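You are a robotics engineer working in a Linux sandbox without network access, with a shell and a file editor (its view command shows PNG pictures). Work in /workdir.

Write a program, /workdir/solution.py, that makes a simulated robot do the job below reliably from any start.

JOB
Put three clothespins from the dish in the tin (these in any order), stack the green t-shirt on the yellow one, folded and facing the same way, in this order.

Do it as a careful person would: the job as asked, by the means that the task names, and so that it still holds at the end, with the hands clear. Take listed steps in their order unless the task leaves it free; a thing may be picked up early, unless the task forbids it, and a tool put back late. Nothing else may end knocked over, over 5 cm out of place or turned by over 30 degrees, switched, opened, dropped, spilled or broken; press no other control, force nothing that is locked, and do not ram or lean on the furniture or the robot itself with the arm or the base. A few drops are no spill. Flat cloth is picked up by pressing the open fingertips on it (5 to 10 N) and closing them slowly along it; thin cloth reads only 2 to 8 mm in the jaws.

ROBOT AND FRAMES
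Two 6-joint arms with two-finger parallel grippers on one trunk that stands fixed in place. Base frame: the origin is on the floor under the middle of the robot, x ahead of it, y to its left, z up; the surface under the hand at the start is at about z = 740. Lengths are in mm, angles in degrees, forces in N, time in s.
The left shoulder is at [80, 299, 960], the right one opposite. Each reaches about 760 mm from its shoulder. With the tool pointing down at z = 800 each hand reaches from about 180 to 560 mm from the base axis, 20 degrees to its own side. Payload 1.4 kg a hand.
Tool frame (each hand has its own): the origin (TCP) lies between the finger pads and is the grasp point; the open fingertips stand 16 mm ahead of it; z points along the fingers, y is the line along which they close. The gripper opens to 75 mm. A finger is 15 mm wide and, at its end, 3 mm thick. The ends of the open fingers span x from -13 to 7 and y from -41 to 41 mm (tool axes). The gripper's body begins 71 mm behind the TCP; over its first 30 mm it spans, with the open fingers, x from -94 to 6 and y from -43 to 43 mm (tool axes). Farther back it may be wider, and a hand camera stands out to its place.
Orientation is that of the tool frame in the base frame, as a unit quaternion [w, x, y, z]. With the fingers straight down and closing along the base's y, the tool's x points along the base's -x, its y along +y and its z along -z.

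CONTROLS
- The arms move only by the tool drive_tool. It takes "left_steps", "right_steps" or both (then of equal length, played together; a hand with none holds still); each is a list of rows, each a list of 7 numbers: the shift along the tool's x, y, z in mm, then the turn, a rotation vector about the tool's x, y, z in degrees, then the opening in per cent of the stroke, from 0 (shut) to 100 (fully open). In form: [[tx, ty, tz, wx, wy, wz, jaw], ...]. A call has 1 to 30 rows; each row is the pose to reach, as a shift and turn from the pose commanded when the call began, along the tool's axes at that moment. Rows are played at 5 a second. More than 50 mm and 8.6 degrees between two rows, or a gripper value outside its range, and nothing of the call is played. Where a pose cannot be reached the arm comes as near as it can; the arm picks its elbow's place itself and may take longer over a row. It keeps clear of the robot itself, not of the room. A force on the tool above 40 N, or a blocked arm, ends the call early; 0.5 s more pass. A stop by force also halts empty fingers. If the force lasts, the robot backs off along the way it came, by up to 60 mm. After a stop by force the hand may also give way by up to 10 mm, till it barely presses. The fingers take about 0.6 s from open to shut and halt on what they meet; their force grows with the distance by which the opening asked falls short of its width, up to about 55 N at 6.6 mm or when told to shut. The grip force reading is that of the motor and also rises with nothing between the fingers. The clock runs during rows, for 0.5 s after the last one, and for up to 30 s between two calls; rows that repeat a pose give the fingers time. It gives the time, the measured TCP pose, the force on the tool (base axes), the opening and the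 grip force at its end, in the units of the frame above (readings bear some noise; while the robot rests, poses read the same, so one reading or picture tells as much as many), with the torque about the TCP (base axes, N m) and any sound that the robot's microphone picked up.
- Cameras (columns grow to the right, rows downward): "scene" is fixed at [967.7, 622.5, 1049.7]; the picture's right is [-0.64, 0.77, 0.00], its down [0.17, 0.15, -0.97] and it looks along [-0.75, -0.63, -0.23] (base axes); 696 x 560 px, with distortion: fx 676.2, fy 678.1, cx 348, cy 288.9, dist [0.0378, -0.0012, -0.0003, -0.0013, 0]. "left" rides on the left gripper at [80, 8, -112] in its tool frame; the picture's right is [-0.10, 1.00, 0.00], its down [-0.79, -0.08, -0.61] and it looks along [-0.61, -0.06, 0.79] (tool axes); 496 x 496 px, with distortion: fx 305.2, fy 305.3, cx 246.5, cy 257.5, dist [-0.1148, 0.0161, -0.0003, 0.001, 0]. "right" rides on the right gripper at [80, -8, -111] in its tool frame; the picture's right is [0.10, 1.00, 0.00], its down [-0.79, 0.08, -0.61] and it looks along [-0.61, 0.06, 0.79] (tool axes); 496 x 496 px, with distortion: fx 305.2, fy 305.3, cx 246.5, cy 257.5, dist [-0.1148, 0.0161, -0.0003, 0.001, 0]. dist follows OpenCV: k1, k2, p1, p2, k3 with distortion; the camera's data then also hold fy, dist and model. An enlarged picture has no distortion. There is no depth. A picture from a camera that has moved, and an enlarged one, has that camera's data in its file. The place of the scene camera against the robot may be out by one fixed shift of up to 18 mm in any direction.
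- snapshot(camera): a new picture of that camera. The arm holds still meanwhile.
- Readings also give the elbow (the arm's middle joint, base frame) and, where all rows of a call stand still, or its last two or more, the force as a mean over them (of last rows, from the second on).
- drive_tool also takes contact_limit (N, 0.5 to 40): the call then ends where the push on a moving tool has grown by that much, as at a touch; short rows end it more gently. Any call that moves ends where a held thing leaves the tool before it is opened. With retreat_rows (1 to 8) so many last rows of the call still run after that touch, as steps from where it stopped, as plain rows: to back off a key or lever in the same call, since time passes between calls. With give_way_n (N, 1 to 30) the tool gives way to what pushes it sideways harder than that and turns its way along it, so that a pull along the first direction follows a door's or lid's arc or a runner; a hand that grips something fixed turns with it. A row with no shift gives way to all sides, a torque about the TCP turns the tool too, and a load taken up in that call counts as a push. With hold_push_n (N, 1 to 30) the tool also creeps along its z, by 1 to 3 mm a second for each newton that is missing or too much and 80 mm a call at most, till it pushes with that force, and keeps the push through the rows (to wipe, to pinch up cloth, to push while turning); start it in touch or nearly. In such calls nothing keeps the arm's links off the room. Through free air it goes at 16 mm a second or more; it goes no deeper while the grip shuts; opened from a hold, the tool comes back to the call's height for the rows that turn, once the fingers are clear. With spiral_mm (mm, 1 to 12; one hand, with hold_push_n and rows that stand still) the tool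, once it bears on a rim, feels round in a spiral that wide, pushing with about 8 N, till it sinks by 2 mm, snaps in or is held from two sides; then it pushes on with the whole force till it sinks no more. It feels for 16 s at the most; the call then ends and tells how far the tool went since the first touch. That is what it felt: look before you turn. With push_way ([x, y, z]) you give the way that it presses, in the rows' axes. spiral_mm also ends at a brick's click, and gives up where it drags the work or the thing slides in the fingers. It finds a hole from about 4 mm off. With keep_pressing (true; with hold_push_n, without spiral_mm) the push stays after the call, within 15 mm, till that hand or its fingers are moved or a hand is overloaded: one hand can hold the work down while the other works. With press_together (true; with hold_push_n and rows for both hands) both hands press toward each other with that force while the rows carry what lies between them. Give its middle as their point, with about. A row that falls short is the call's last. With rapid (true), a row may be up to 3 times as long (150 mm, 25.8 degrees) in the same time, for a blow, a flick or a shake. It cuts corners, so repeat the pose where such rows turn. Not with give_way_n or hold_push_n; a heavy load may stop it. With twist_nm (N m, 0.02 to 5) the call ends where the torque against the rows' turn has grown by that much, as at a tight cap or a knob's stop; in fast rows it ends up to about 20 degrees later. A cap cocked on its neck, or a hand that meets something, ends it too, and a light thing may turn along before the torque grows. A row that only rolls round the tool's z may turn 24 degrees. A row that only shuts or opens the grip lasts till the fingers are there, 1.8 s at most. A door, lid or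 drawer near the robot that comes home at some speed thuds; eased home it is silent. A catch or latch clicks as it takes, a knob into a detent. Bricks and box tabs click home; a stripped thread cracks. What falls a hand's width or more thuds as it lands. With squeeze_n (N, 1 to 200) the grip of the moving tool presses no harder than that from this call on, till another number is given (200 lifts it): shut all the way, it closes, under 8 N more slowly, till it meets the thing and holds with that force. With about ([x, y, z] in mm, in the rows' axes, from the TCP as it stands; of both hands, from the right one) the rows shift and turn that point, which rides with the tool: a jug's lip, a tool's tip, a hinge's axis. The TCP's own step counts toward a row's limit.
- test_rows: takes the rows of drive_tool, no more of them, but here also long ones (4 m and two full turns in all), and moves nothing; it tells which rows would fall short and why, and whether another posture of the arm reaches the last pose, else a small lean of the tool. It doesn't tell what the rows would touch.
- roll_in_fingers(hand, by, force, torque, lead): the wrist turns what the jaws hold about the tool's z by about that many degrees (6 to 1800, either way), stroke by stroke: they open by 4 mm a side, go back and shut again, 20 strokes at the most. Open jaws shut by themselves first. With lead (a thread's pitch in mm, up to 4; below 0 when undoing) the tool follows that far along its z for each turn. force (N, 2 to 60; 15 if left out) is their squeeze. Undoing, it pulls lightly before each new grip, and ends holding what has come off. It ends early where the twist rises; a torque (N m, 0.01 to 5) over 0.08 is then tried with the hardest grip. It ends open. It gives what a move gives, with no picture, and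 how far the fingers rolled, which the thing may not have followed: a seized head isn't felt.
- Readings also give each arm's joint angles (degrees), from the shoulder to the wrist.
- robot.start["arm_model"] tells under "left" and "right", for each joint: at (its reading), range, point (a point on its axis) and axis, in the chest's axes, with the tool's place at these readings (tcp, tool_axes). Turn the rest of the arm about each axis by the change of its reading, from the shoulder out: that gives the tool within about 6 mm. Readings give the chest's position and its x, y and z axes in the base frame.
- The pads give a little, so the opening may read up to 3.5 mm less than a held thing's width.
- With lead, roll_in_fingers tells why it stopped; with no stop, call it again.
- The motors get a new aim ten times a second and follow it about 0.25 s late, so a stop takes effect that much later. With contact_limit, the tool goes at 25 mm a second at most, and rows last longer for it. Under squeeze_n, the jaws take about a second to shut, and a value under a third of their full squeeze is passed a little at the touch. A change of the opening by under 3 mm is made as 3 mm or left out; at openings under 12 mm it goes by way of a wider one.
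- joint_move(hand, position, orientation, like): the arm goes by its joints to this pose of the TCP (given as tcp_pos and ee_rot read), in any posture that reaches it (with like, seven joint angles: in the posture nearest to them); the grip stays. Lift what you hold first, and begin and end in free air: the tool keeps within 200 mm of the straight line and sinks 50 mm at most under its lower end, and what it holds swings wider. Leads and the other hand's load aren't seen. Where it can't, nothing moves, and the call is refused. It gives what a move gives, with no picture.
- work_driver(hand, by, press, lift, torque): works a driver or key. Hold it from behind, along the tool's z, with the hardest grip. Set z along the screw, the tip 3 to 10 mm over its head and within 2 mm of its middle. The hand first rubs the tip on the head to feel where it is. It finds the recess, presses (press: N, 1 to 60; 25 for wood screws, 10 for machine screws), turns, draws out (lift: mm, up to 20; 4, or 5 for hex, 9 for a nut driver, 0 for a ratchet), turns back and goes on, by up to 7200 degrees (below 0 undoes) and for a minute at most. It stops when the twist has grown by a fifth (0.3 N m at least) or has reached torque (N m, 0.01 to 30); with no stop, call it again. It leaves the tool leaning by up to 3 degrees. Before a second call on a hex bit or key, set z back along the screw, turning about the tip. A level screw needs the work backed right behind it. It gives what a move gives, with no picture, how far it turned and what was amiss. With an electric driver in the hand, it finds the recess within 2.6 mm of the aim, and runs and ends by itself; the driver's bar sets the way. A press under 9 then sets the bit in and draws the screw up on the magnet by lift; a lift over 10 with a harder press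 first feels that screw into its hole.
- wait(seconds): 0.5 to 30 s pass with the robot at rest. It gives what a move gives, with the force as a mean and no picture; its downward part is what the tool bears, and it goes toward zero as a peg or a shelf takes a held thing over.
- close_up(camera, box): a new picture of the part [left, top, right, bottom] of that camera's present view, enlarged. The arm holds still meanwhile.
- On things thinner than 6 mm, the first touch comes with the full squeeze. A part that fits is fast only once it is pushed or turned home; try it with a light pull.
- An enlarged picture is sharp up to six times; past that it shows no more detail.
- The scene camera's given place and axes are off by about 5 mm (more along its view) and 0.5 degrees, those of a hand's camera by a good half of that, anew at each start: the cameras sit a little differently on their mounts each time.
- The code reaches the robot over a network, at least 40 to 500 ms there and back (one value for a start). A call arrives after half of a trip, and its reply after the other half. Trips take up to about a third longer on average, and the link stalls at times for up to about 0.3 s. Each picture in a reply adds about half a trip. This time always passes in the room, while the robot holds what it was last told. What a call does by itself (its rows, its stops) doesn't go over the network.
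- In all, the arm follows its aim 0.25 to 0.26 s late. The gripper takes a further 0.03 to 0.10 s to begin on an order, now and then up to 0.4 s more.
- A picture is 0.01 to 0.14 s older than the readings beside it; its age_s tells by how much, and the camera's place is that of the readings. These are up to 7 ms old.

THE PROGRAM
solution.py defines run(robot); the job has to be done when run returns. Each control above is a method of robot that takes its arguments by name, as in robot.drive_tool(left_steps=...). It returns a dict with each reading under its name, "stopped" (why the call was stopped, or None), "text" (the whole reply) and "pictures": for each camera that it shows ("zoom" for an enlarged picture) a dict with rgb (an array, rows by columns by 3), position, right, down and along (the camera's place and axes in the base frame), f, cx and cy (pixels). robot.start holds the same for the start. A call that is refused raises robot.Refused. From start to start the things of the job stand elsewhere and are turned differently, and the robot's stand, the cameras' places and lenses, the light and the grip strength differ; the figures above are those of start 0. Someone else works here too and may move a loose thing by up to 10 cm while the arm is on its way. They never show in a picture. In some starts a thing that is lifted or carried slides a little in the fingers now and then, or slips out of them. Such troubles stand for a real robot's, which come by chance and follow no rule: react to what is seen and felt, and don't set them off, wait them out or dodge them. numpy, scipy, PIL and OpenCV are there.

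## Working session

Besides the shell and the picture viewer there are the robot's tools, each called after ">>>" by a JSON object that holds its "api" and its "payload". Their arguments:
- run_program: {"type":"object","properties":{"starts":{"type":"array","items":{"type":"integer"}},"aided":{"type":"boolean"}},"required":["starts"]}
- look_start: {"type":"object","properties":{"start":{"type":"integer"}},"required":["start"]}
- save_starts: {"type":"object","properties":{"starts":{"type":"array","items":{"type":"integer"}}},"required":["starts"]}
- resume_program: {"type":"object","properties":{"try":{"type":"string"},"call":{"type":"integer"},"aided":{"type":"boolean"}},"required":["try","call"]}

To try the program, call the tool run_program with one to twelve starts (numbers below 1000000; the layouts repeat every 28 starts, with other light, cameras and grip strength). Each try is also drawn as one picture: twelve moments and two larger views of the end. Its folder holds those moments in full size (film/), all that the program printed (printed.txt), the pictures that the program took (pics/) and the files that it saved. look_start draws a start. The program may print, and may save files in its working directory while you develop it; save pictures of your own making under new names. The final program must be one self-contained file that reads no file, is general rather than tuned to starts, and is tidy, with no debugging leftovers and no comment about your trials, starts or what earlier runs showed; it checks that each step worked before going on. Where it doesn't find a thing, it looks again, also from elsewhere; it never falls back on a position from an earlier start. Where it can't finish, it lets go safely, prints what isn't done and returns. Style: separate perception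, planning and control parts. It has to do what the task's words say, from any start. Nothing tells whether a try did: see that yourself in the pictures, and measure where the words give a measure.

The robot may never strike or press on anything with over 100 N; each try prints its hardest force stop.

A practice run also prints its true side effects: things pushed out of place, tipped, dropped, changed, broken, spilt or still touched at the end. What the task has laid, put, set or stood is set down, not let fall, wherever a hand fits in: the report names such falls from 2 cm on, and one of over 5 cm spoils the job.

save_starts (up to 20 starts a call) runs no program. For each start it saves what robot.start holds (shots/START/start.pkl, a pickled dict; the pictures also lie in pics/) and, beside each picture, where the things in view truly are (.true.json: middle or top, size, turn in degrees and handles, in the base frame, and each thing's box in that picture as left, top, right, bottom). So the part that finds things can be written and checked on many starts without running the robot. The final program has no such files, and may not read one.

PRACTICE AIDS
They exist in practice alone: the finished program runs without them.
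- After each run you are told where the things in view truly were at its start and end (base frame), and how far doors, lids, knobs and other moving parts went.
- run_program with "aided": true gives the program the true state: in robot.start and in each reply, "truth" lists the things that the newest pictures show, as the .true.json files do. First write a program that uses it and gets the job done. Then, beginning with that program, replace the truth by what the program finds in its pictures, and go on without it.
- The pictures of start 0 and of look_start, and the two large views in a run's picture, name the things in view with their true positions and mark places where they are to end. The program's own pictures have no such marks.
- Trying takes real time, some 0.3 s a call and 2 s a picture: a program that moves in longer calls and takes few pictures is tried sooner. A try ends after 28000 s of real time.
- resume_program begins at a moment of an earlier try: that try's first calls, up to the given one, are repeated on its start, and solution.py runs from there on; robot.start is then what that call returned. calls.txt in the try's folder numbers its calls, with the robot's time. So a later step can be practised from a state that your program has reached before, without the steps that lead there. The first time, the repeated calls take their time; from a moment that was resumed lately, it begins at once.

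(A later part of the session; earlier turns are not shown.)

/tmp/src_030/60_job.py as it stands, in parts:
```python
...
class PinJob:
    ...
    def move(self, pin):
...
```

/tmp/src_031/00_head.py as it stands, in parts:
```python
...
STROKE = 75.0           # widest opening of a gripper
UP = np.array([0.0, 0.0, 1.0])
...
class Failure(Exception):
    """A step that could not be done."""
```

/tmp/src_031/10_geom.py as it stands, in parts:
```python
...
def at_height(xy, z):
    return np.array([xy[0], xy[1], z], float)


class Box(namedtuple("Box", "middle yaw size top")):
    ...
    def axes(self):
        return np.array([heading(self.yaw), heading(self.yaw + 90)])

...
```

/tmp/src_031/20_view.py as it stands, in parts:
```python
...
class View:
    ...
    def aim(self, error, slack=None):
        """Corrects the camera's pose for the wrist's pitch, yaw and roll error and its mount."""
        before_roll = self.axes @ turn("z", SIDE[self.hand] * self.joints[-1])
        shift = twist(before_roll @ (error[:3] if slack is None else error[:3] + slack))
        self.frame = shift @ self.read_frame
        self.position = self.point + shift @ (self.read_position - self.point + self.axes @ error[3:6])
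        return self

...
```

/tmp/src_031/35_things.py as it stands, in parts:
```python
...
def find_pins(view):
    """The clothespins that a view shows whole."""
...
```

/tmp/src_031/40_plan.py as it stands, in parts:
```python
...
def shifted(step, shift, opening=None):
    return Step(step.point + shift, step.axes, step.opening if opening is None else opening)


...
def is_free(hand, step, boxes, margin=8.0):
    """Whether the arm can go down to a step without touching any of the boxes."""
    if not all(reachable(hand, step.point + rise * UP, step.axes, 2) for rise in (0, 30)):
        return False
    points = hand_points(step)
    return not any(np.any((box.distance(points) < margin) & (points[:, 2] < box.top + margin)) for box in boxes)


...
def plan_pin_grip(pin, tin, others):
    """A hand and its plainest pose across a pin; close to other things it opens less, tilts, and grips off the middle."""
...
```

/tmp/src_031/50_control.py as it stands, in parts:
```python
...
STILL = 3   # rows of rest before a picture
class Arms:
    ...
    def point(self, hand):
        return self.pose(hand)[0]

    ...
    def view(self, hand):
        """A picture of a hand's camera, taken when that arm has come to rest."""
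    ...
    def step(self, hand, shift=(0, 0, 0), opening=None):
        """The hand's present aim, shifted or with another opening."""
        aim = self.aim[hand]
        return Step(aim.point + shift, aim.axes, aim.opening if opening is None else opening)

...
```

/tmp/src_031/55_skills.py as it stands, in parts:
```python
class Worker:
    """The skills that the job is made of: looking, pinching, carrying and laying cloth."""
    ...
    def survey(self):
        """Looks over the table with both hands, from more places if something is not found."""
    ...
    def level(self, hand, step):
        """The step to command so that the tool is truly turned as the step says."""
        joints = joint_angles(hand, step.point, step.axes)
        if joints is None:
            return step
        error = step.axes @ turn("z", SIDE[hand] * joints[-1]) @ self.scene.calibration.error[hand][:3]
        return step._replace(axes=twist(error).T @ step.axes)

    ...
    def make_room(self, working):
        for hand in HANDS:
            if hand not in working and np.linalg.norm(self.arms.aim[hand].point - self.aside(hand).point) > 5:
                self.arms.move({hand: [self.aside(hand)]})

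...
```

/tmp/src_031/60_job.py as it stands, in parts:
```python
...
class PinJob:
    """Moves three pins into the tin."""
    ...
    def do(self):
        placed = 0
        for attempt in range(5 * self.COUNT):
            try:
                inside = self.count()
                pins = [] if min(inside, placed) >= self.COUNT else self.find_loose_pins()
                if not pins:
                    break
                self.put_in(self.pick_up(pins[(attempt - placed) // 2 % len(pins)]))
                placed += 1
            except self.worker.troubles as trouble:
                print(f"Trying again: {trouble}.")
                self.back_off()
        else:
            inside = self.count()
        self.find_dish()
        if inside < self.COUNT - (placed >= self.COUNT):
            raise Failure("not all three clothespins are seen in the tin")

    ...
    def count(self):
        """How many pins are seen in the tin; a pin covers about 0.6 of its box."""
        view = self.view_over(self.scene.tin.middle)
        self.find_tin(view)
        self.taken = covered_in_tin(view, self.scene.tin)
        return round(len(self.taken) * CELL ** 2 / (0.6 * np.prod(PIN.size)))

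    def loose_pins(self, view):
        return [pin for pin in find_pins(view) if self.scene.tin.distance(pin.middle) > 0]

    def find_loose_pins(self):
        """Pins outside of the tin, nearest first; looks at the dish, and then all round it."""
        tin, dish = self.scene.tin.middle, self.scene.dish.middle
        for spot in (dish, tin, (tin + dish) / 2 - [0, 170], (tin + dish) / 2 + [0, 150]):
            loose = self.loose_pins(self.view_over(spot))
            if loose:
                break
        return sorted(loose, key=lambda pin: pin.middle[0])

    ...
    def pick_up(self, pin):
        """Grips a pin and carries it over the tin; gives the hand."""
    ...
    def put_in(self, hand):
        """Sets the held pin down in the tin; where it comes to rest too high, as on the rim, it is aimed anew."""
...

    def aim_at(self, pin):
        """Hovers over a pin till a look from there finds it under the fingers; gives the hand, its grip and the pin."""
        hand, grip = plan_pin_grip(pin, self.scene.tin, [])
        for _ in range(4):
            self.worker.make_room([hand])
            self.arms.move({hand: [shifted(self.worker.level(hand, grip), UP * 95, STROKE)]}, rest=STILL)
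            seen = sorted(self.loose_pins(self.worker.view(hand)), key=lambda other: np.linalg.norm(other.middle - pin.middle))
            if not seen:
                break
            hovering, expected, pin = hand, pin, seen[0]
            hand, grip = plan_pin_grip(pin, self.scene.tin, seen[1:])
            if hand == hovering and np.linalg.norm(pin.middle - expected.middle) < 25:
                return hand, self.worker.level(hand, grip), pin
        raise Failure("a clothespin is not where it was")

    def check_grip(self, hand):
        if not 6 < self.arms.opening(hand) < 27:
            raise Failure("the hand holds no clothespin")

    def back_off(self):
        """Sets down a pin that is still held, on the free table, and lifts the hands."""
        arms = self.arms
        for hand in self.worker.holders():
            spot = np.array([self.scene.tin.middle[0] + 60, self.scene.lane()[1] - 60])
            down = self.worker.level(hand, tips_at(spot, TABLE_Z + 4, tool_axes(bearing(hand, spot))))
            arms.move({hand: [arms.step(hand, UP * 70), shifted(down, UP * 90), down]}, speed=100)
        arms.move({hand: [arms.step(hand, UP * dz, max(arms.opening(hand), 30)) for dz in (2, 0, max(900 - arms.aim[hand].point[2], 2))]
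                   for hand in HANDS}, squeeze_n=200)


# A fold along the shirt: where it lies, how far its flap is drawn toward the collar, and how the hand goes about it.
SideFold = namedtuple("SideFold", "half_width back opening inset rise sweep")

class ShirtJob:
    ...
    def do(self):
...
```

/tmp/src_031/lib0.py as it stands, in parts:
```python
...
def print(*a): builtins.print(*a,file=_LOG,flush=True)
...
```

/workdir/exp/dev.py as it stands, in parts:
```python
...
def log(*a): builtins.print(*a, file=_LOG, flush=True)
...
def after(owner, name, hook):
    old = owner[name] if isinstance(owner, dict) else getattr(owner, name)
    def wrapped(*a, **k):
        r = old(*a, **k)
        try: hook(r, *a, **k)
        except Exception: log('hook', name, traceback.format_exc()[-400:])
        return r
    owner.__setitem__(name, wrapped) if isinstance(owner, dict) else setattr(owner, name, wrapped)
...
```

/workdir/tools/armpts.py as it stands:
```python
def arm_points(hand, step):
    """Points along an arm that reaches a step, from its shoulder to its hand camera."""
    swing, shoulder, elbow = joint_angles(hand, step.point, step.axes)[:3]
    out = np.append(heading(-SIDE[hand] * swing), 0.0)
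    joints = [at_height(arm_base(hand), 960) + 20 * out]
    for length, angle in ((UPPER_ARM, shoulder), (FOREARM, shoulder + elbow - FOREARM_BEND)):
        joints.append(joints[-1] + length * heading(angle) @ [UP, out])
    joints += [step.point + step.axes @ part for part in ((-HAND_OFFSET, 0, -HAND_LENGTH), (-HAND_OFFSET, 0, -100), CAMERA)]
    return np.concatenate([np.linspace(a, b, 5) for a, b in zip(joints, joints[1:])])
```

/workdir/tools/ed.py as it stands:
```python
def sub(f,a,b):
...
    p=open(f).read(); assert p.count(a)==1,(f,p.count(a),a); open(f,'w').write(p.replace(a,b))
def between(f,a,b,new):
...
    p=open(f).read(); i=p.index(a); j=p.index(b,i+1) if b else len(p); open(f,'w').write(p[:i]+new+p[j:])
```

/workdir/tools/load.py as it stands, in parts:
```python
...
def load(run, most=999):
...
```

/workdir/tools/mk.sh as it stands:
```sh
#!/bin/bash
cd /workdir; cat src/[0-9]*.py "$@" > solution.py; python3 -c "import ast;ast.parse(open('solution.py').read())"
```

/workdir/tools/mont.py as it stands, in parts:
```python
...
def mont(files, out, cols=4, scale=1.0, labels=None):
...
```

View /workdir/v/s1.png

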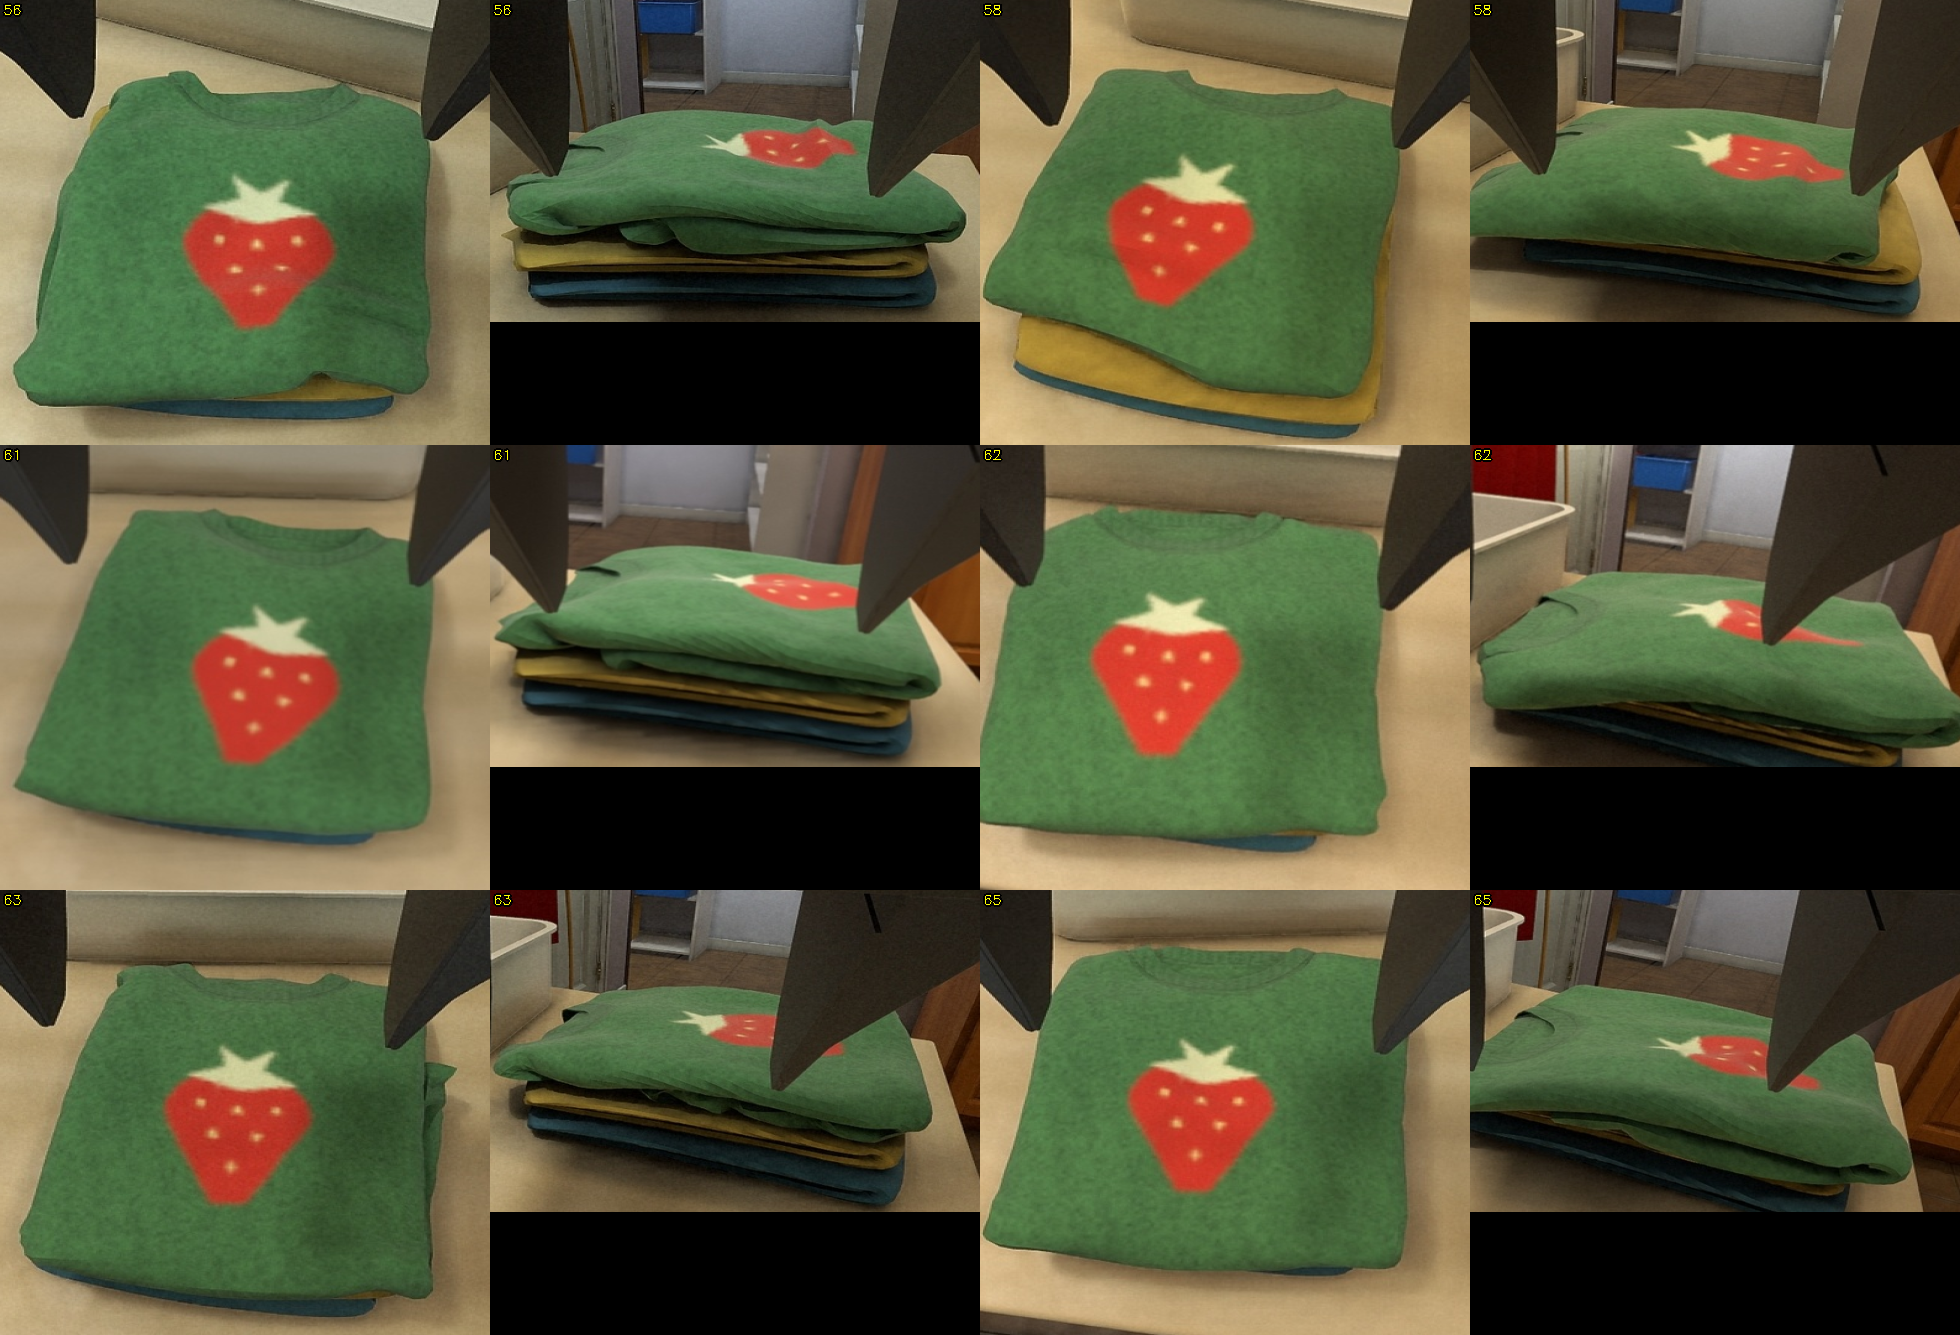

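View /workdir/v/s2.png

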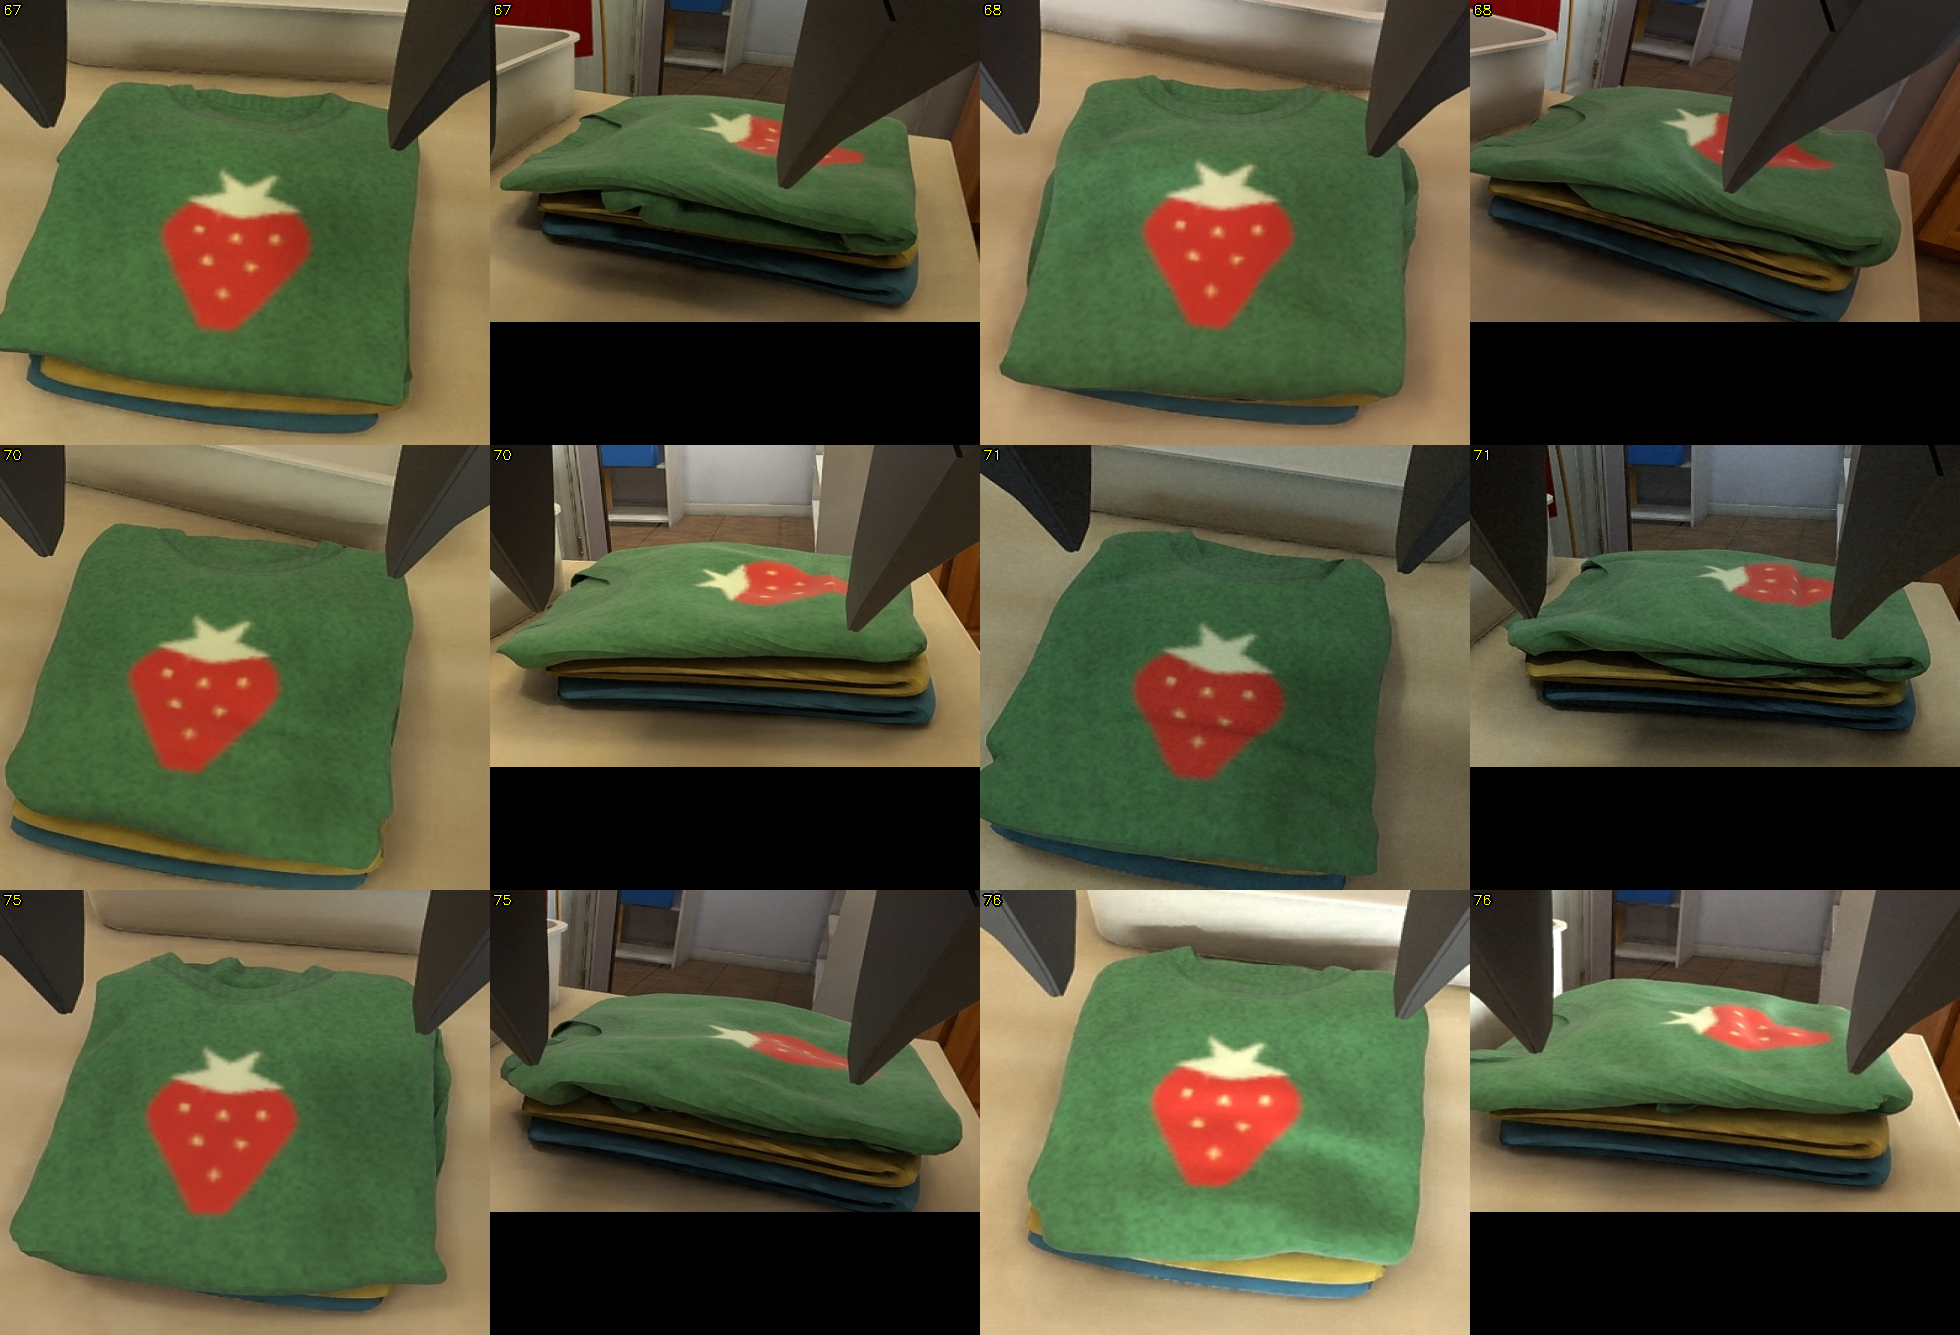

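```bash
cd /workdir && cat > /tmp/p58.py <<'EOF'
exec(open('tools/load.py').read())
run='runs/031_start58'
views,_=load(run,60)
sc=pickle.load(open(run+'/scene.pkl','rb'))
ims=[];L=[]
for v in views:
    if v.n in (20,22,24,41,43,45,47,58,60,62,69):
        v.table_colour=sc['colour'][v.hand]; v.aim(sc['error'][v.hand])
        im=np.ascontiguousarray(v.rgb[...,::-1]); im[~v.clear]=im[~v.clear]//2+60
        ims.append(im[::-1,::-1].copy()); L.append(f"{v.n} {v.point.round()} lean{np.degrees(np.arccos(-v.axes[2,2])):.0f} j{np.round(v.joints[3:6])}")
        print(v.n, np.round(v.joints), [(p.middle,round(p.yaw)) for p in find_pins(v)])
mont(ims,'v/p58.png',4,0.9,L)
EOF
timeout 200 python3 /tmp/p58.py; sed -n 12,72p runs/031_start58/log.txt | cut -c1-170
```

```text
20 [ 5. 10.  0. 97. 72. 90.  5.] [(array([510.4, 271.9]), 70), (array([558.1, 253.6]), 70), (array([605.7, 236.4]), 69)]
22 [ 5. 48.  0. 40. 75. 90.  5.] [(array([564.1, 268.6]), 70), (array([620.6, 248.9]), 70), (array([679.9, 228.6]), 69)]
24 [-2. 54.  0. 54. 64. 89. 68.] [(array([571.8, 266.9]), 70)]
41 [ 5. 10.  0. 97. 73. 90.  5.] [(array([372.8, 297.6]), 3), (array([516.9, 270.9]), 69), (array([610.3, 235.8]), 69)]
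43 [ 5. 46.  0. 44. 76. 90.  5.] [(array([551.7, 267.6]), 70), (array([659.6, 229.4]), 69)]
45 [-1. 50.  0. 61. 61. 89. 68.] [(array([524.3, 284.9]), 70)]
47 [-4. 44.  0. 74. 55. 89. 66.] [(array([627.3, 245.9]), 68), (array([524.3, 284.2]), 70)]
58 [ 5. 11.  0. 96. 73. 90.  5.] [(array([372.6, 299.5]), 4), (array([380.8, 246.7]), 7), (array([618.2, 235.2]), 69)]
60 [ 5. 44.  0. 46. 77. 90.  5.] [(array([653.5, 228.7]), 70)]
62 [  11.   55.    0.   56.   45.   90. -100.] []
69 [  11.   57.    0.   53.   46.   90. -100.] []
SWAY set()
#18 t=40.8 real=131 view_over/make_room r8 R [ 300. -428. 1001.] w75.0 F2 
#19 t=42.6 real=133 view_over/view_from r6 L [333. 274. 965.] w75.0 F2 
FIT (127.0, 107.0) [372. 272.] -86.5 0.61
INSIDE 0.0
#21 t=46.0 real=141 view_over/view_from r7 L [545. 257. 965.] w75.0 F9 
PINS [(array([564.1, 268.6]), 70), (array([620.6, 248.9]), 70), (array([679.9, 228.6]), 69)] []
#23 t=49.4 real=145 pick_up/aim_at r12 L [563. 270. 856.] w75.0 F2 
PINS [(array([571.8, 266.9]), 70)] []
#25 t=55.5 real=150 do/pick_up r23 L [571. 268. 789.] w39.0 F6 
#26 t=56.9 real=151 do/pick_up r4 L [571. 269. 766.] w39.0 F12 
#27 t=59.2 real=154 do/pick_up r8 L [571. 269. 768.] w15.1 F3 
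PLACE [-27.   4.] 763.0 0
#28 t=63.1 real=158 do/pick_up r16 L [574. 268. 802.] w15.1 F11 
#29 t=66.0 real=162 do/pick_up r11 L [374. 299. 840.] w15.1 F3 
FIT (127.0, 107.0) [332. 280.] -81.5 0.33
#31 t=69.5 real=170 put_in/find_tin r8 L [382. 342. 948.] w15.1 F3 
#33 t=71.8 real=174 put_in/find_tin r7 L [332. 273. 948.] w15.1 F3 
#35 t=74.1 real=177 put_in/find_tin r7 L [382. 202. 949.] w15.1 F2 
FIT (127.0, 107.0) [374. 272.] -86.25 1.29
PLACE [-27. -17.] 763.0 -21.0
#37 t=78.8 real=188 do/put_in r11 L [356. 298. 782.] w15.1 F2 
#38 t=80.0 real=190 do/put_in r3 L [356. 299. 763.] w15.1 F2 
#39 t=81.9 real=191 do/put_in r6 L [353. 299. 862.] w26.1 F3 
#40 t=83.8 real=192 view_over/view_from r6 L [333. 273. 964.] w74.9 F2 
FIT (127.0, 107.0) [372. 272.] -85.75 0.59
INSIDE 1.23
#42 t=87.3 real=197 view_over/view_from r7 L [530. 256. 964.] w74.9 F8 
PINS [(array([551.7, 267.6]), 70), (array([659.6, 229.4]), 69)] []
#44 t=90.6 real=201 pick_up/aim_at r12 L [550. 268. 855.] w74.9 F4 
PINS [(array([524.3, 284.9]), 70)] []
#46 t=92.3 real=203 pick_up/aim_at r4 L [524. 285. 854.] w74.9 F4 
PINS [(array([627.3, 245.9]), 68), (array([524.3, 284.2]), 70)] []
#48 t=93.7 real=204 do/pick_up r2 L [526. 284. 791.] w40.4 F2 
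#49 t=95.2 real=205 do/pick_up r4 L [525. 284. 764.] w40.4 F10 
#50 t=97.5 real=208 do/pick_up r8 L [523. 285. 765.] w14.8 F5 
PLACE [27.  4.] 763.0 0
#51 t=100.3 real=212 do/pick_up r10 L [524. 286. 799.] w14.8 F8 
#52 t=103.0 real=214 do/pick_up r10 L [378. 246. 839.] w14.8 F4 
FIT (127.0, 107.0) [380. 272.] -86.5 0.48
PLACE [27. 11.] 763.0 7.0
#54 t=105.8 real=219 do/put_in r5 L [394. 246. 783.] w14.8 F1 
#55 t=107.1 real=220 do/put_in r3 L [393. 246. 764.] w14.8 F3 
#56 t=109.0 real=222 do/put_in r6 L [392. 246. 860.] w25.7 F3 
#57 t=110.9 real=223 view_over/view_from r6 L [338. 272. 965.] w75.0 F2 
FIT (127.0, 107.0) [374. 272.] -84.75 0.6
INSIDE 2.35
#59 t=114.5 real=227 view_over/view_from r7 L [520. 257. 964.] w75.0 F9 
PINS [(array([653.5, 228.7]), 70)] []
#61 t=118.9 real=231 pick_up/aim_at r17 L [649. 231. 860.] w75.0 F2 
PINS [] []
PRINT Trying again: a clothespin is not where it was.
#63 t=120.4 real=234 do/back_off r3 L [648. 232. 899.] w75.0 F2 R [ 300. -429. 1002.] w75.0 F3 
#64 t=124.5 real=237 view_over/view_from r17 L [332. 272. 966.] w75.0 F3 
FIT (127.0, 107.0) [374. 272.] -84.75 0.6
INSIDE 2.35
#66 t=127.8 real=241 view_over/view_from r7 L [525. 255. 965.] w75.0 F10 
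PINS [(array([655.7, 226.3]), 69)] []
#68 t=132.2 real=244 pick_up/aim_at r17 L [654. 228. 861.] w75.0 F6 
PINS [] []
PRINT Trying again: a clothespin is not where it was.
```

View /workdir/v/p58.png

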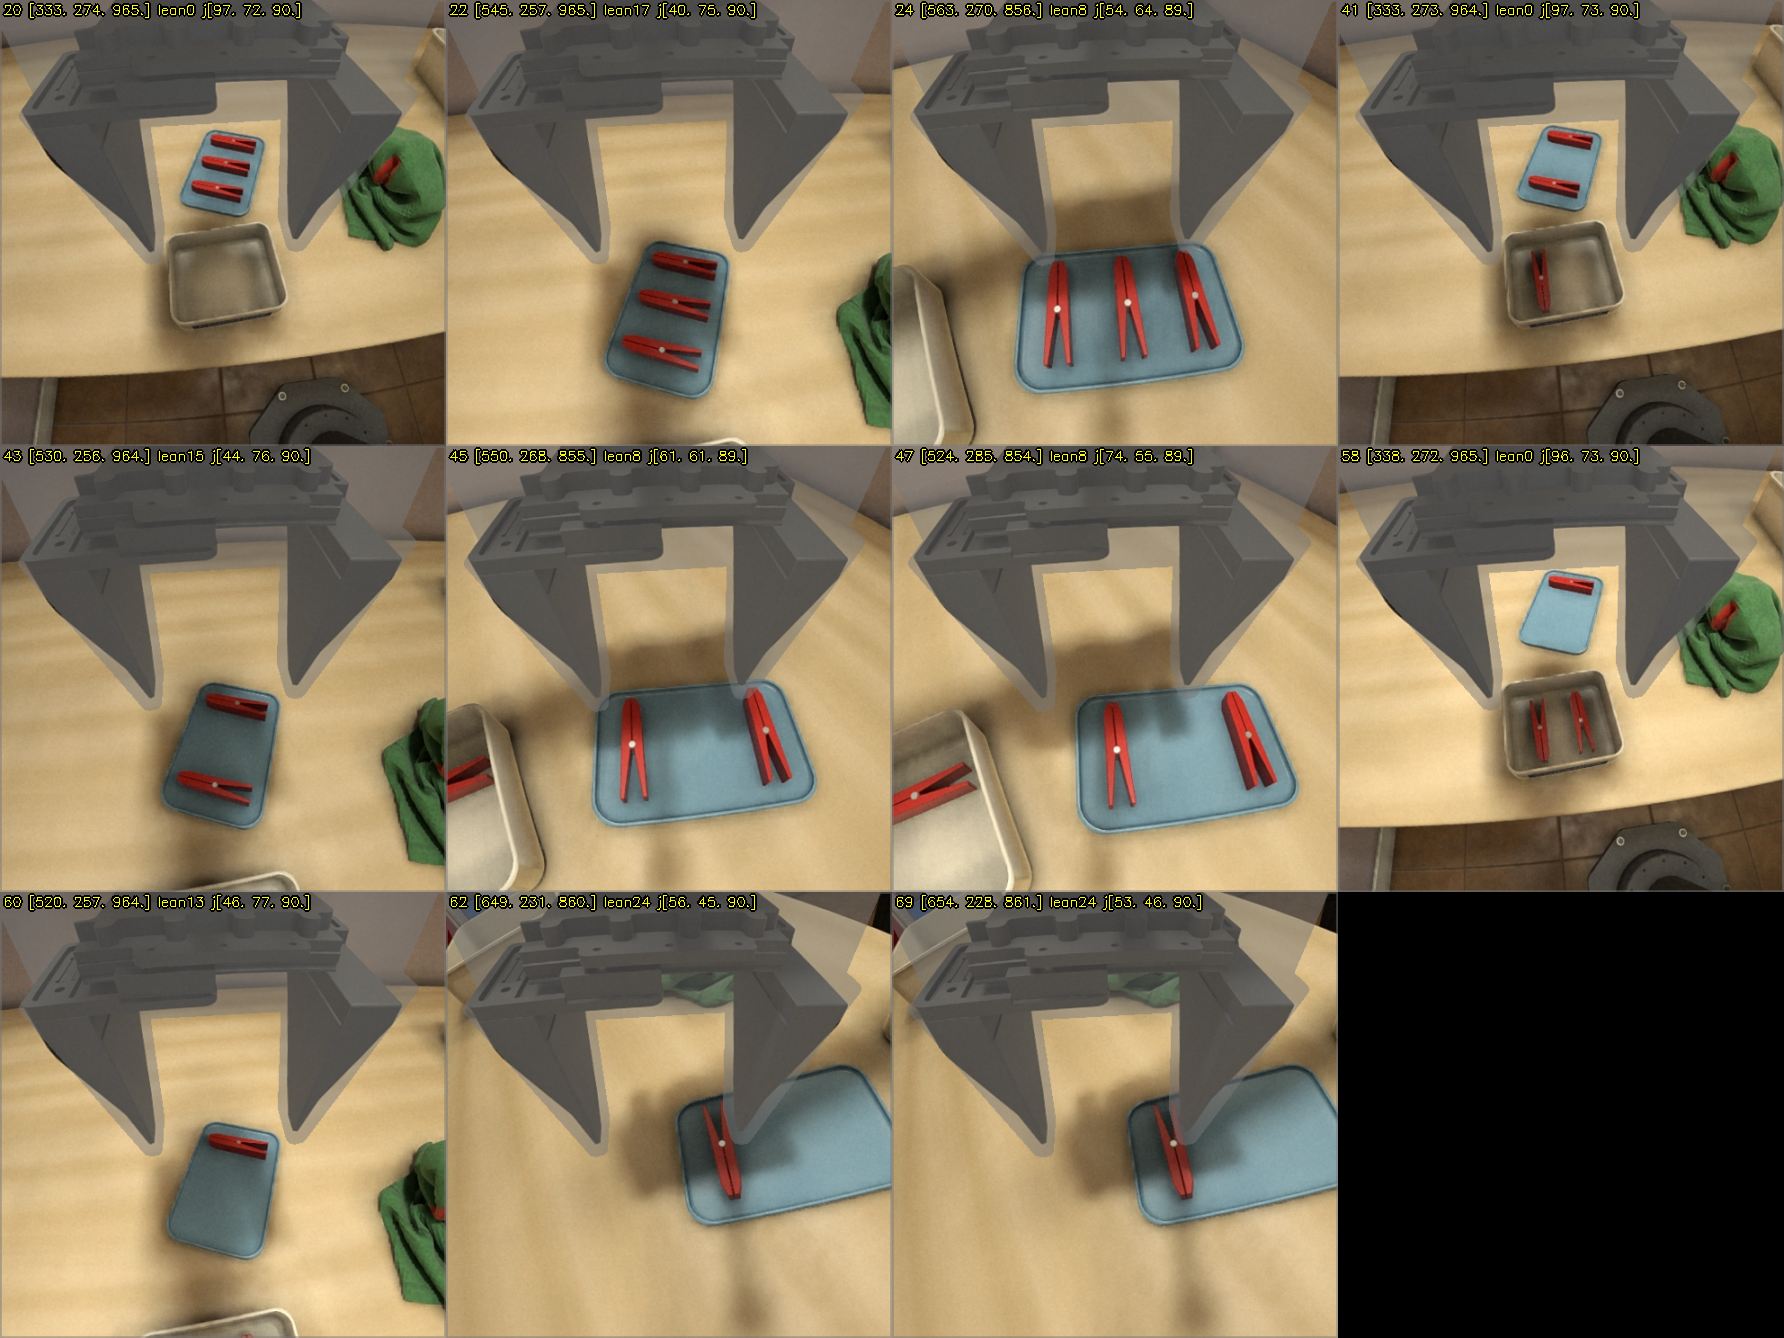

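```bash
cd /workdir && for s in 56 58 61 62 63 65 67 68 70 71 75 76; do echo "== $s"; grep -E "^(EDGE|SHAPE|CHECK)" runs/031_start$s/log.txt | cut -c1-140 | tail -4; done; cat tools/ed.py; ls exp; cat exp/pins*.py 2>/dev/null | head -30
```

```text
== 56
EDGE 13.4 [-11.9  -8. ] [227.9 199.7] pile [ 442. -362.] 10.5
SHAPE [27. 66. 18. 53.] [235.7 191.7] turn -6 jut 9.5 fill 0.87 print 2996.0 [-31.7 -11.1]
SHAPE [27. 65. 16. 51.] [235.7 192.2] turn -7 jut 9.6 fill 0.87 print 3012.0 [-31.9 -10.6]
CHECK None SWAY set()
== 58
EDGE 17.7 [ 2.1 17.4] [217.9 188.5] pile [ 430. -340.] 4.75
SHAPE [46. 61. 20. 28.] [217.6 188.7] turn 1 jut 9.1 fill 0.91 print 2972.0 [-37.8   6. ]
SHAPE [44. 59. 13. 34.] [218.1 186.2] turn -5 jut 8.8 fill 0.92 print 3056.0 [-35.9   7.2]
CHECK None SWAY set()
== 61
EDGE 8.4 [-5.9 -7.6] [228.5 187.4] pile [ 446. -302.] -4.75
SHAPE [14. 33. -0. 53.] [229.  185.6] turn -2 jut 4.9 fill 0.94 print 3204.0 [-36.3 -11.2]
SHAPE [ 16.  32. -23.  45.] [230.3 185.1] turn -4 jut 4.8 fill 0.95 print 3468.0 [-35.3  -9.4]
CHECK None SWAY set()
== 62
CHECK the green t-shirt is not folded to the pile's size SWAY set()
EDGE 12.6 [-6.7  5.2] [240.7 200.7] pile [ 424. -298.] 0.75
SHAPE [ 57.  50. -15.  42.] [235.8 203.2] turn 3 jut 7.5 fill 0.91 print 3372.0 [-31.3   8.9]
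CHECK None SWAY set()
== 63
EDGE 13.9 [ -3.6 -11.4] [232.6 194. ] pile [ 428. -294.] 0.75
SHAPE [21. 66. -6. 41.] [232.2 194.2] turn -1 jut 9.9 fill 0.92 print 3264.0 [-24.9   8.6]
CHECK None SWAY set()
== 65
CHECK the green t-shirt is not square SWAY set()
EDGE 14.7 [-5.2  7.1] [241.1 204.2] pile [ 420. -300.] 0.75
SHAPE [ 62.  46. -22.  30.] [237.5 204.6] turn 3 jut 6.8 fill 0.93 print 3452.0 [-34.1   6.4]
CHECK None SWAY set()
== 67
EDGE 7.9 [-1.8  3. ] [216.8 196.2] pile [ 424. -268.] 4.0
SHAPE [43. 51.  8. 25.] [218.3 193.2] turn -2 jut 7.7 fill 0.93 print 3108.0 [-38.4  -5.2]
CHECK None SWAY set()
== 68
EDGE 6.0 [-3.3 -3.4] [224.1 194.3] pile [ 368. -270.] 0.75
SHAPE [26. 49. 21. 22.] [222.4 194.8] turn 2 jut 7.4 fill 0.91 print 2956.0 [-36.5   4.5]
CHECK None SWAY set()
== 70
EDGE 4.4 [-0.5  2. ] [221.3 184.2] pile [ 428. -336.] 2.5
SHAPE [30. 35. 31. 23.] [221.5 183.5] turn 1 jut 4.9 fill 0.93 print 2844.0 [-33.7   4.8]
SHAPE [30. 43. 51. 29.] [221.6 182.2] turn -2 jut 6.4 fill 0.94 print 2608.0 [-32.9   6.1]
CHECK None SWAY set()
== 71
EDGE 11.4 [-8.3  1.9] [222.8 177.3] pile [ 426. -344.] 6.5
SHAPE [47. 37. 47. 10.] [222.8 177.3] turn 0 jut 5.6 fill 0.95 print 2664.0 [-35.8  -2.1]
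SHAPE [37. 43. 30. 15.] [222.  179.7] turn -4 jut 6.5 fill 0.95 print 2856.0 [-34.3  -2.4]
CHECK None SWAY {'right'}
== 75
EDGE 9.7 [-5.8 -3.7] [236.8 199.3] pile [ 440. -314.] -0.75
SHAPE [ 38.  50. -18.  67.] [234.1 198.6] turn 3 jut 7.6 fill 0.92 print 3412.0 [-34.5  14. ]
SHAPE [34. 50. -7. 63.] [233.2 197.4] turn 2 jut 7.6 fill 0.93 print 3276.0 [-35.   13.2]
CHECK None SWAY set()
== 76
EDGE 2.3 [-0.4 -1. ] [231.4 191.6] pile [ 424. -360.] 6.25
SHAPE [11. 52. 14. 16.] [230.9 191.8] turn 1 jut 7.8 fill 0.9 print 3040.0 [-34.4   3.3]
SHAPE [ 9. 54. 30.  7.] [231.2 191.2] turn -2 jut 7.9 fill 0.89 print 2852.0 [-33.2   1.5]
CHECK None SWAY set()
def sub(f,a,b):
    f='/workdir/src/'+f if not f.startswith(('/','exp','tools','src')) else f
    p=open(f).read(); assert p.count(a)==1,(f,p.count(a),a); open(f,'w').write(p.replace(a,b))
def between(f,a,b,new):
    f='/workdir/src/'+f if not f.startswith(('/','exp','tools','src')) else f
    p=open(f).read(); i=p.index(a); j=p.index(b,i+1) if b else len(p); open(f,'w').write(p[:i]+new+p[j:])
dev.py
dev_old.py
e1.py
e10.py
e11.py
e12.py
e13.py
e2.py
e3.py
e4.py
e5.py
e6.py
e7.py
e8.py
e9.py
e_osc.py
job.py
res.py
```

```bash
cd /workdir && cat > /tmp/e.py <<'EOF'
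exec(open('tools/ed.py').read())
between('src/60_job.py','    def aim_at(self, pin):','    def check_grip','''    def aim_at(self, pin):
        """Hovers over a pin till a look from there finds it in its place; gives the hand, its grip and the pin.

        The hand keeps a little ahead, where its fingers hide nothing of the pin.
        """
        hand, grip = plan_pin_grip(pin, self.scene.tin, [])
        for _ in range(4):
            self.worker.make_room([hand])
            seen = self.pins_from(hand, shifted(grip, UP * 95 - grip.axes[:, 0] * [30, 30, 0]), pin)
            if not seen:
                break
            hovering, expected, pin = hand, pin, seen[0]
            hand, grip = plan_pin_grip(pin, self.scene.tin, seen[1:])
            if hand == hovering and np.linalg.norm(pin.middle - expected.middle) < 25:
                return hand, self.worker.level(hand, self.aim_closely(hand, grip, pin)), pin
        raise Failure("a clothespin is not where it was")

    def aim_closely(self, hand, grip, pin):
        """The grip, corrected by a look along the fingers from close above, where there is room for one."""
        close = shifted(grip, grip.axes[:, 2] * -48, STROKE)
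        if not is_free(hand, close, [self.scene.tin]):
            return grip
        self.arms.move({hand: [self.worker.level(hand, shifted(close, UP * 45))]})
        shifts = [other.middle - pin.middle for other in self.pins_from(hand, close, pin)]
        return shifted(grip, at_height(shifts[0], 0)) if shifts and np.linalg.norm(shifts[0]) < 25 else grip

    def pins_from(self, hand, step, pin):
        """The loose pins that the open hand sees from a step, the nearest to a pin first."""
        self.arms.move({hand: [self.worker.level(hand, step._replace(opening=STROKE))]}, rest=STILL)
        return sorted(self.loose_pins(self.worker.view(hand)), key=lambda other: np.linalg.norm(other.middle - pin.middle))

''')
sub('src/60_job.py','''                inside = self.count()
                pins = [] if min(inside, placed) >= self.COUNT else self.find_loose_pins()
                if not pins:
                    break
                self.put_in(self.pick_up(pins[(attempt - placed) // 2 % len(pins)]))''','''                inside, misses = self.count(), attempt - placed
                pins = [] if min(inside, placed) >= self.COUNT else self.find_loose_pins(misses)
                if not pins:
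                    break
                self.put_in(self.pick_up(pins[misses // 2 % len(pins)]))''')
sub('src/60_job.py','''    def find_loose_pins(self):
        """Pins outside of the tin, nearest first; looks at the dish, and then all round it."""
        tin, dish = self.scene.tin.middle, self.scene.dish.middle
        for spot in (dish, tin, (tin + dish) / 2 - [0, 170], (tin + dish) / 2 + [0, 150]):''','''    def find_loose_pins(self, misses):
        """Pins outside of the tin, nearest first; looks at the dish, after a miss from another place, and then all round it."""
        tin, dish = self.scene.tin.middle, self.scene.dish.middle
        for spot in (*((tin, dish) if misses % 2 else (dish, tin)), (tin + dish) / 2 - [0, 170], (tin + dish) / 2 + [0, 150]):''')
EOF
python3 /tmp/e.py; cat tools/dry.py | head -60
cat > exp/pins_only.py <<'EOF'

def go(robot):
    worker = Worker(robot); worker.survey()
    after(PinJob, 'aim_closely', lambda r, j, h, g, p: log('CLOSE', (r.point - g.point)[:2], 'lean', round(np.degrees(np.arccos(-g.axes[2, 2])))))
    try: PinJob(worker).do()
    except worker.troubles as t: print('Not done', t)
    worker.make_room([])
EOF
```

```text
"""kinematic dry run of the whole job on the saved layouts, with scripted perception"""
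__name__='x'; exec(open('/workdir/tools/scenes.py').read())
import traceback
exec(open("/workdir/tools/armpts.py").read())
st=pickle.load(open('/workdir/shots/1/start.pkl','rb'))
class Fake:
    class Refused(Exception): pass
    def __init__(s):
        s.start=st; s.r=dict(st); s.t=0; s.limit=470; s.w=18; s.P={h:(np.array(st[h+'_tcp_pos'],float),Rotation.from_quat(np.roll(st[h+'_ee_rot'],-1)).as_matrix()) for h in HANDS}
    def drive_tool(s,**kw):
        r=dict(s.r); n=len(kw.get('left_steps') or kw['right_steps']); track={h:[s.P[h]]*n for h in HANDS}
        who='/'.join([f.name for f in traceback.extract_stack() if f.name not in('move','_play','drive_tool','carry','carry_abreast','carry_both')][-2:])
        for h in HANDS:
            rows=kw.get(h+'_steps')
            if rows is None: continue
            assert 1<=len(rows)<=30 and len(rows)==n; p,R=s.P[h]; a,B=np.zeros(3),np.eye(3); track[h]=[]
            for w in rows:
                b,C=np.array(w[:3]),twist(w[3:6]); k=3 if kw.get('rapid') else 1
                assert np.linalg.norm(b-a)<=50*k and np.linalg.norm(twist_between(B,C))<=8.6*k,who; a,B=b,C
                if not reachable(h,p+R@a,R@B,-1): print('  edge',who,h,p+R@a,joint_angles(h,p+R@a,R@B))
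                track[h].append((p+R@a,R@B))
            s.P[h]=(p+R@a,R@B); r[h+'_ee_rot']=list(np.roll(Rotation.from_matrix(R@B).as_quat(),1)); r[h+'_grip_width']=max(s.w,w[6]*.75)
        best=999; hit=set()
        gaps=[np.linalg.norm(arm_points('left',Step(*L,0))[:,None]-arm_points('right',Step(*Rr,0)),axis=-1).min() for L,Rr in zip(track['left'],track['right']) if joint_angles('left',*L) is not None and joint_angles('right',*Rr) is not None]
        if min(gaps)<160: print('  arms',who,round(min(gaps)))
        for L,Rr in zip(track['left'],track['right']):
            A,B=hand_points(Step(*L,40)),hand_points(Step(*Rr,40)); best=min(best,np.linalg.norm(A[::3,None]-B[::3],axis=-1).min())
            for P in (A,B):
                for b in s.scene.obstacles():
                    if np.any((b.distance(P)==0)&(P[:,2]<b.top)): hit.add(int(b.size[0]))
        if best<35: print('  near',who,round(best))
        if hit and not any(k in who for k in('do/mv','push','turn_onto')): print('  hit',who,hit)
        for h in HANDS: r[h+'_tcp_pos']=list(s.P[h][0])
        g=r['left_tcp_pos'][1]-r['right_tcp_pos'][1]
        if 'stretch' in who and g>s.limit: r['left_tcp_pos'][1]-=g-s.limit
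        s.t+=n/5+.8; r['time_s']=round(s.t,1); r['stopped']=None; s.r=r; return r
def poly(pts,emblem=False):
    m=cv2.fillPoly(np.zeros(GRID.shape[:2],np.uint8),[np.round(grid_cells(np.array(pts,float))).astype(np.int32)],1)>0
    return Silhouette(m,m&emblem,m&False)
class V:
    def __init__(s,h): s.hand=h
Worker.view=lambda s,h:V(h)
def vf(s,h,*a): s.arms.move({h:[looking(h,*a)]},rest=1); return V(h)
Worker.view_from=vf
def main(s):
    global find_pins,find_container,covered_in_tin,lowest_height,lowest_corner,find_slab,find_shirt
    global find_neck; find_neck=lambda *a:0; f=Fake(); w=Worker(f); sc=w.scene=f.scene=scene_of(s); y=sc.lane_middle(); bed=plan_bed(sc)
    for pair in FIRST_VIEWPOINTS+MORE_VIEWPOINTS: w.arms.move({h:[looking(h,*p)] for h,p in zip(HANDS,pair)})
    pins=[PIN._replace(middle=sc.dish.place(k*52,0),yaw=sc.dish.yaw+90) for k in(-1,0,1)]
    find_slab=lambda *a:None; find_pins=lambda v:list(pins); ShirtJob.check_stack=lambda j:(j.views_of_pile(),None)[1]; find_container=lambda *a:sc.tin; covered_in_tin=lambda *a:np.zeros((210*(3-len(pins)),2))
    om=PinJob.put_in; globals()['overhang_in_hand']=lambda v:-10.
    def mv(j,p): om(j,p); pins.pop(0)
    PinJob.put_in=mv; PinJob(w).do(); PinJob.put_in=om; t1=f.t; f.w=4
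    L=iter([500]*9); cur=[0]
    def lowest_height(v,h): cur[0]=cur[0] or next(L); return h[2]-cur[0]
    def lowest_corner(v,h,z,d): c=cur[0]; cur[0]=0; f.limit=c-20; return h-[0,0,c-20]
    R=lambda a,b,c:[bed.place(*q) for q in((a,c),(b,c),(b,-c),(a,-c))]
    e=min(480,sc.lane()[1]-sc.lane()[0]-60)/2+20
    e=min(e,235); diag=lambda g:poly([(310,bed.place(85,0)[1]+e),(310,bed.place(85,0)[1]-e),bed.place(390,60*g)])
    fl=lambda yaw,e=False:poly(Flat(np.array([500.,np.clip(y,-60,60)])-heading(yaw)*212,yaw).outline(),e)
```

```bash
cd /workdir && timeout 500 python3 tools/dry.py 0 1 4 2>&1 | tail -12; tools/mk.sh exp/dev.py exp/pins_only.py
```

```text
  hit mv/put_in {135}
  hit mv/put_in {135}
  hit mv/put_in {135}
  hit do/pick_up {168}
  hit do/pick_up {168}
  hit mv/put_in {135}
  hit mv/put_in {135}
  hit mv/put_in {135}
  pinch spread [None, 'corner', 'sleeves'] {'left': (array([320.9, 167.9]), 113), 'right': (array([610.2, -93.2]), 27)}
  pinch spread [None, 'corner', 'sleeves', 'diagonal', 'corner', 'corner', 'sleeves'] {'left': (array([320.9, 167.9]), 113), 'right': (array([610.2, -93.2]), 27)}
  edge fold_over/let_go left [298.4 -97.4 852.7] [ 68.8  56.2  54.3  80.7 131.4 104.8]
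start 4 pins 99 all 576 [None, 'corner', 'sleeves', 'diagonal', 'corner', 'corner', 'sleeves', 'hem']
```

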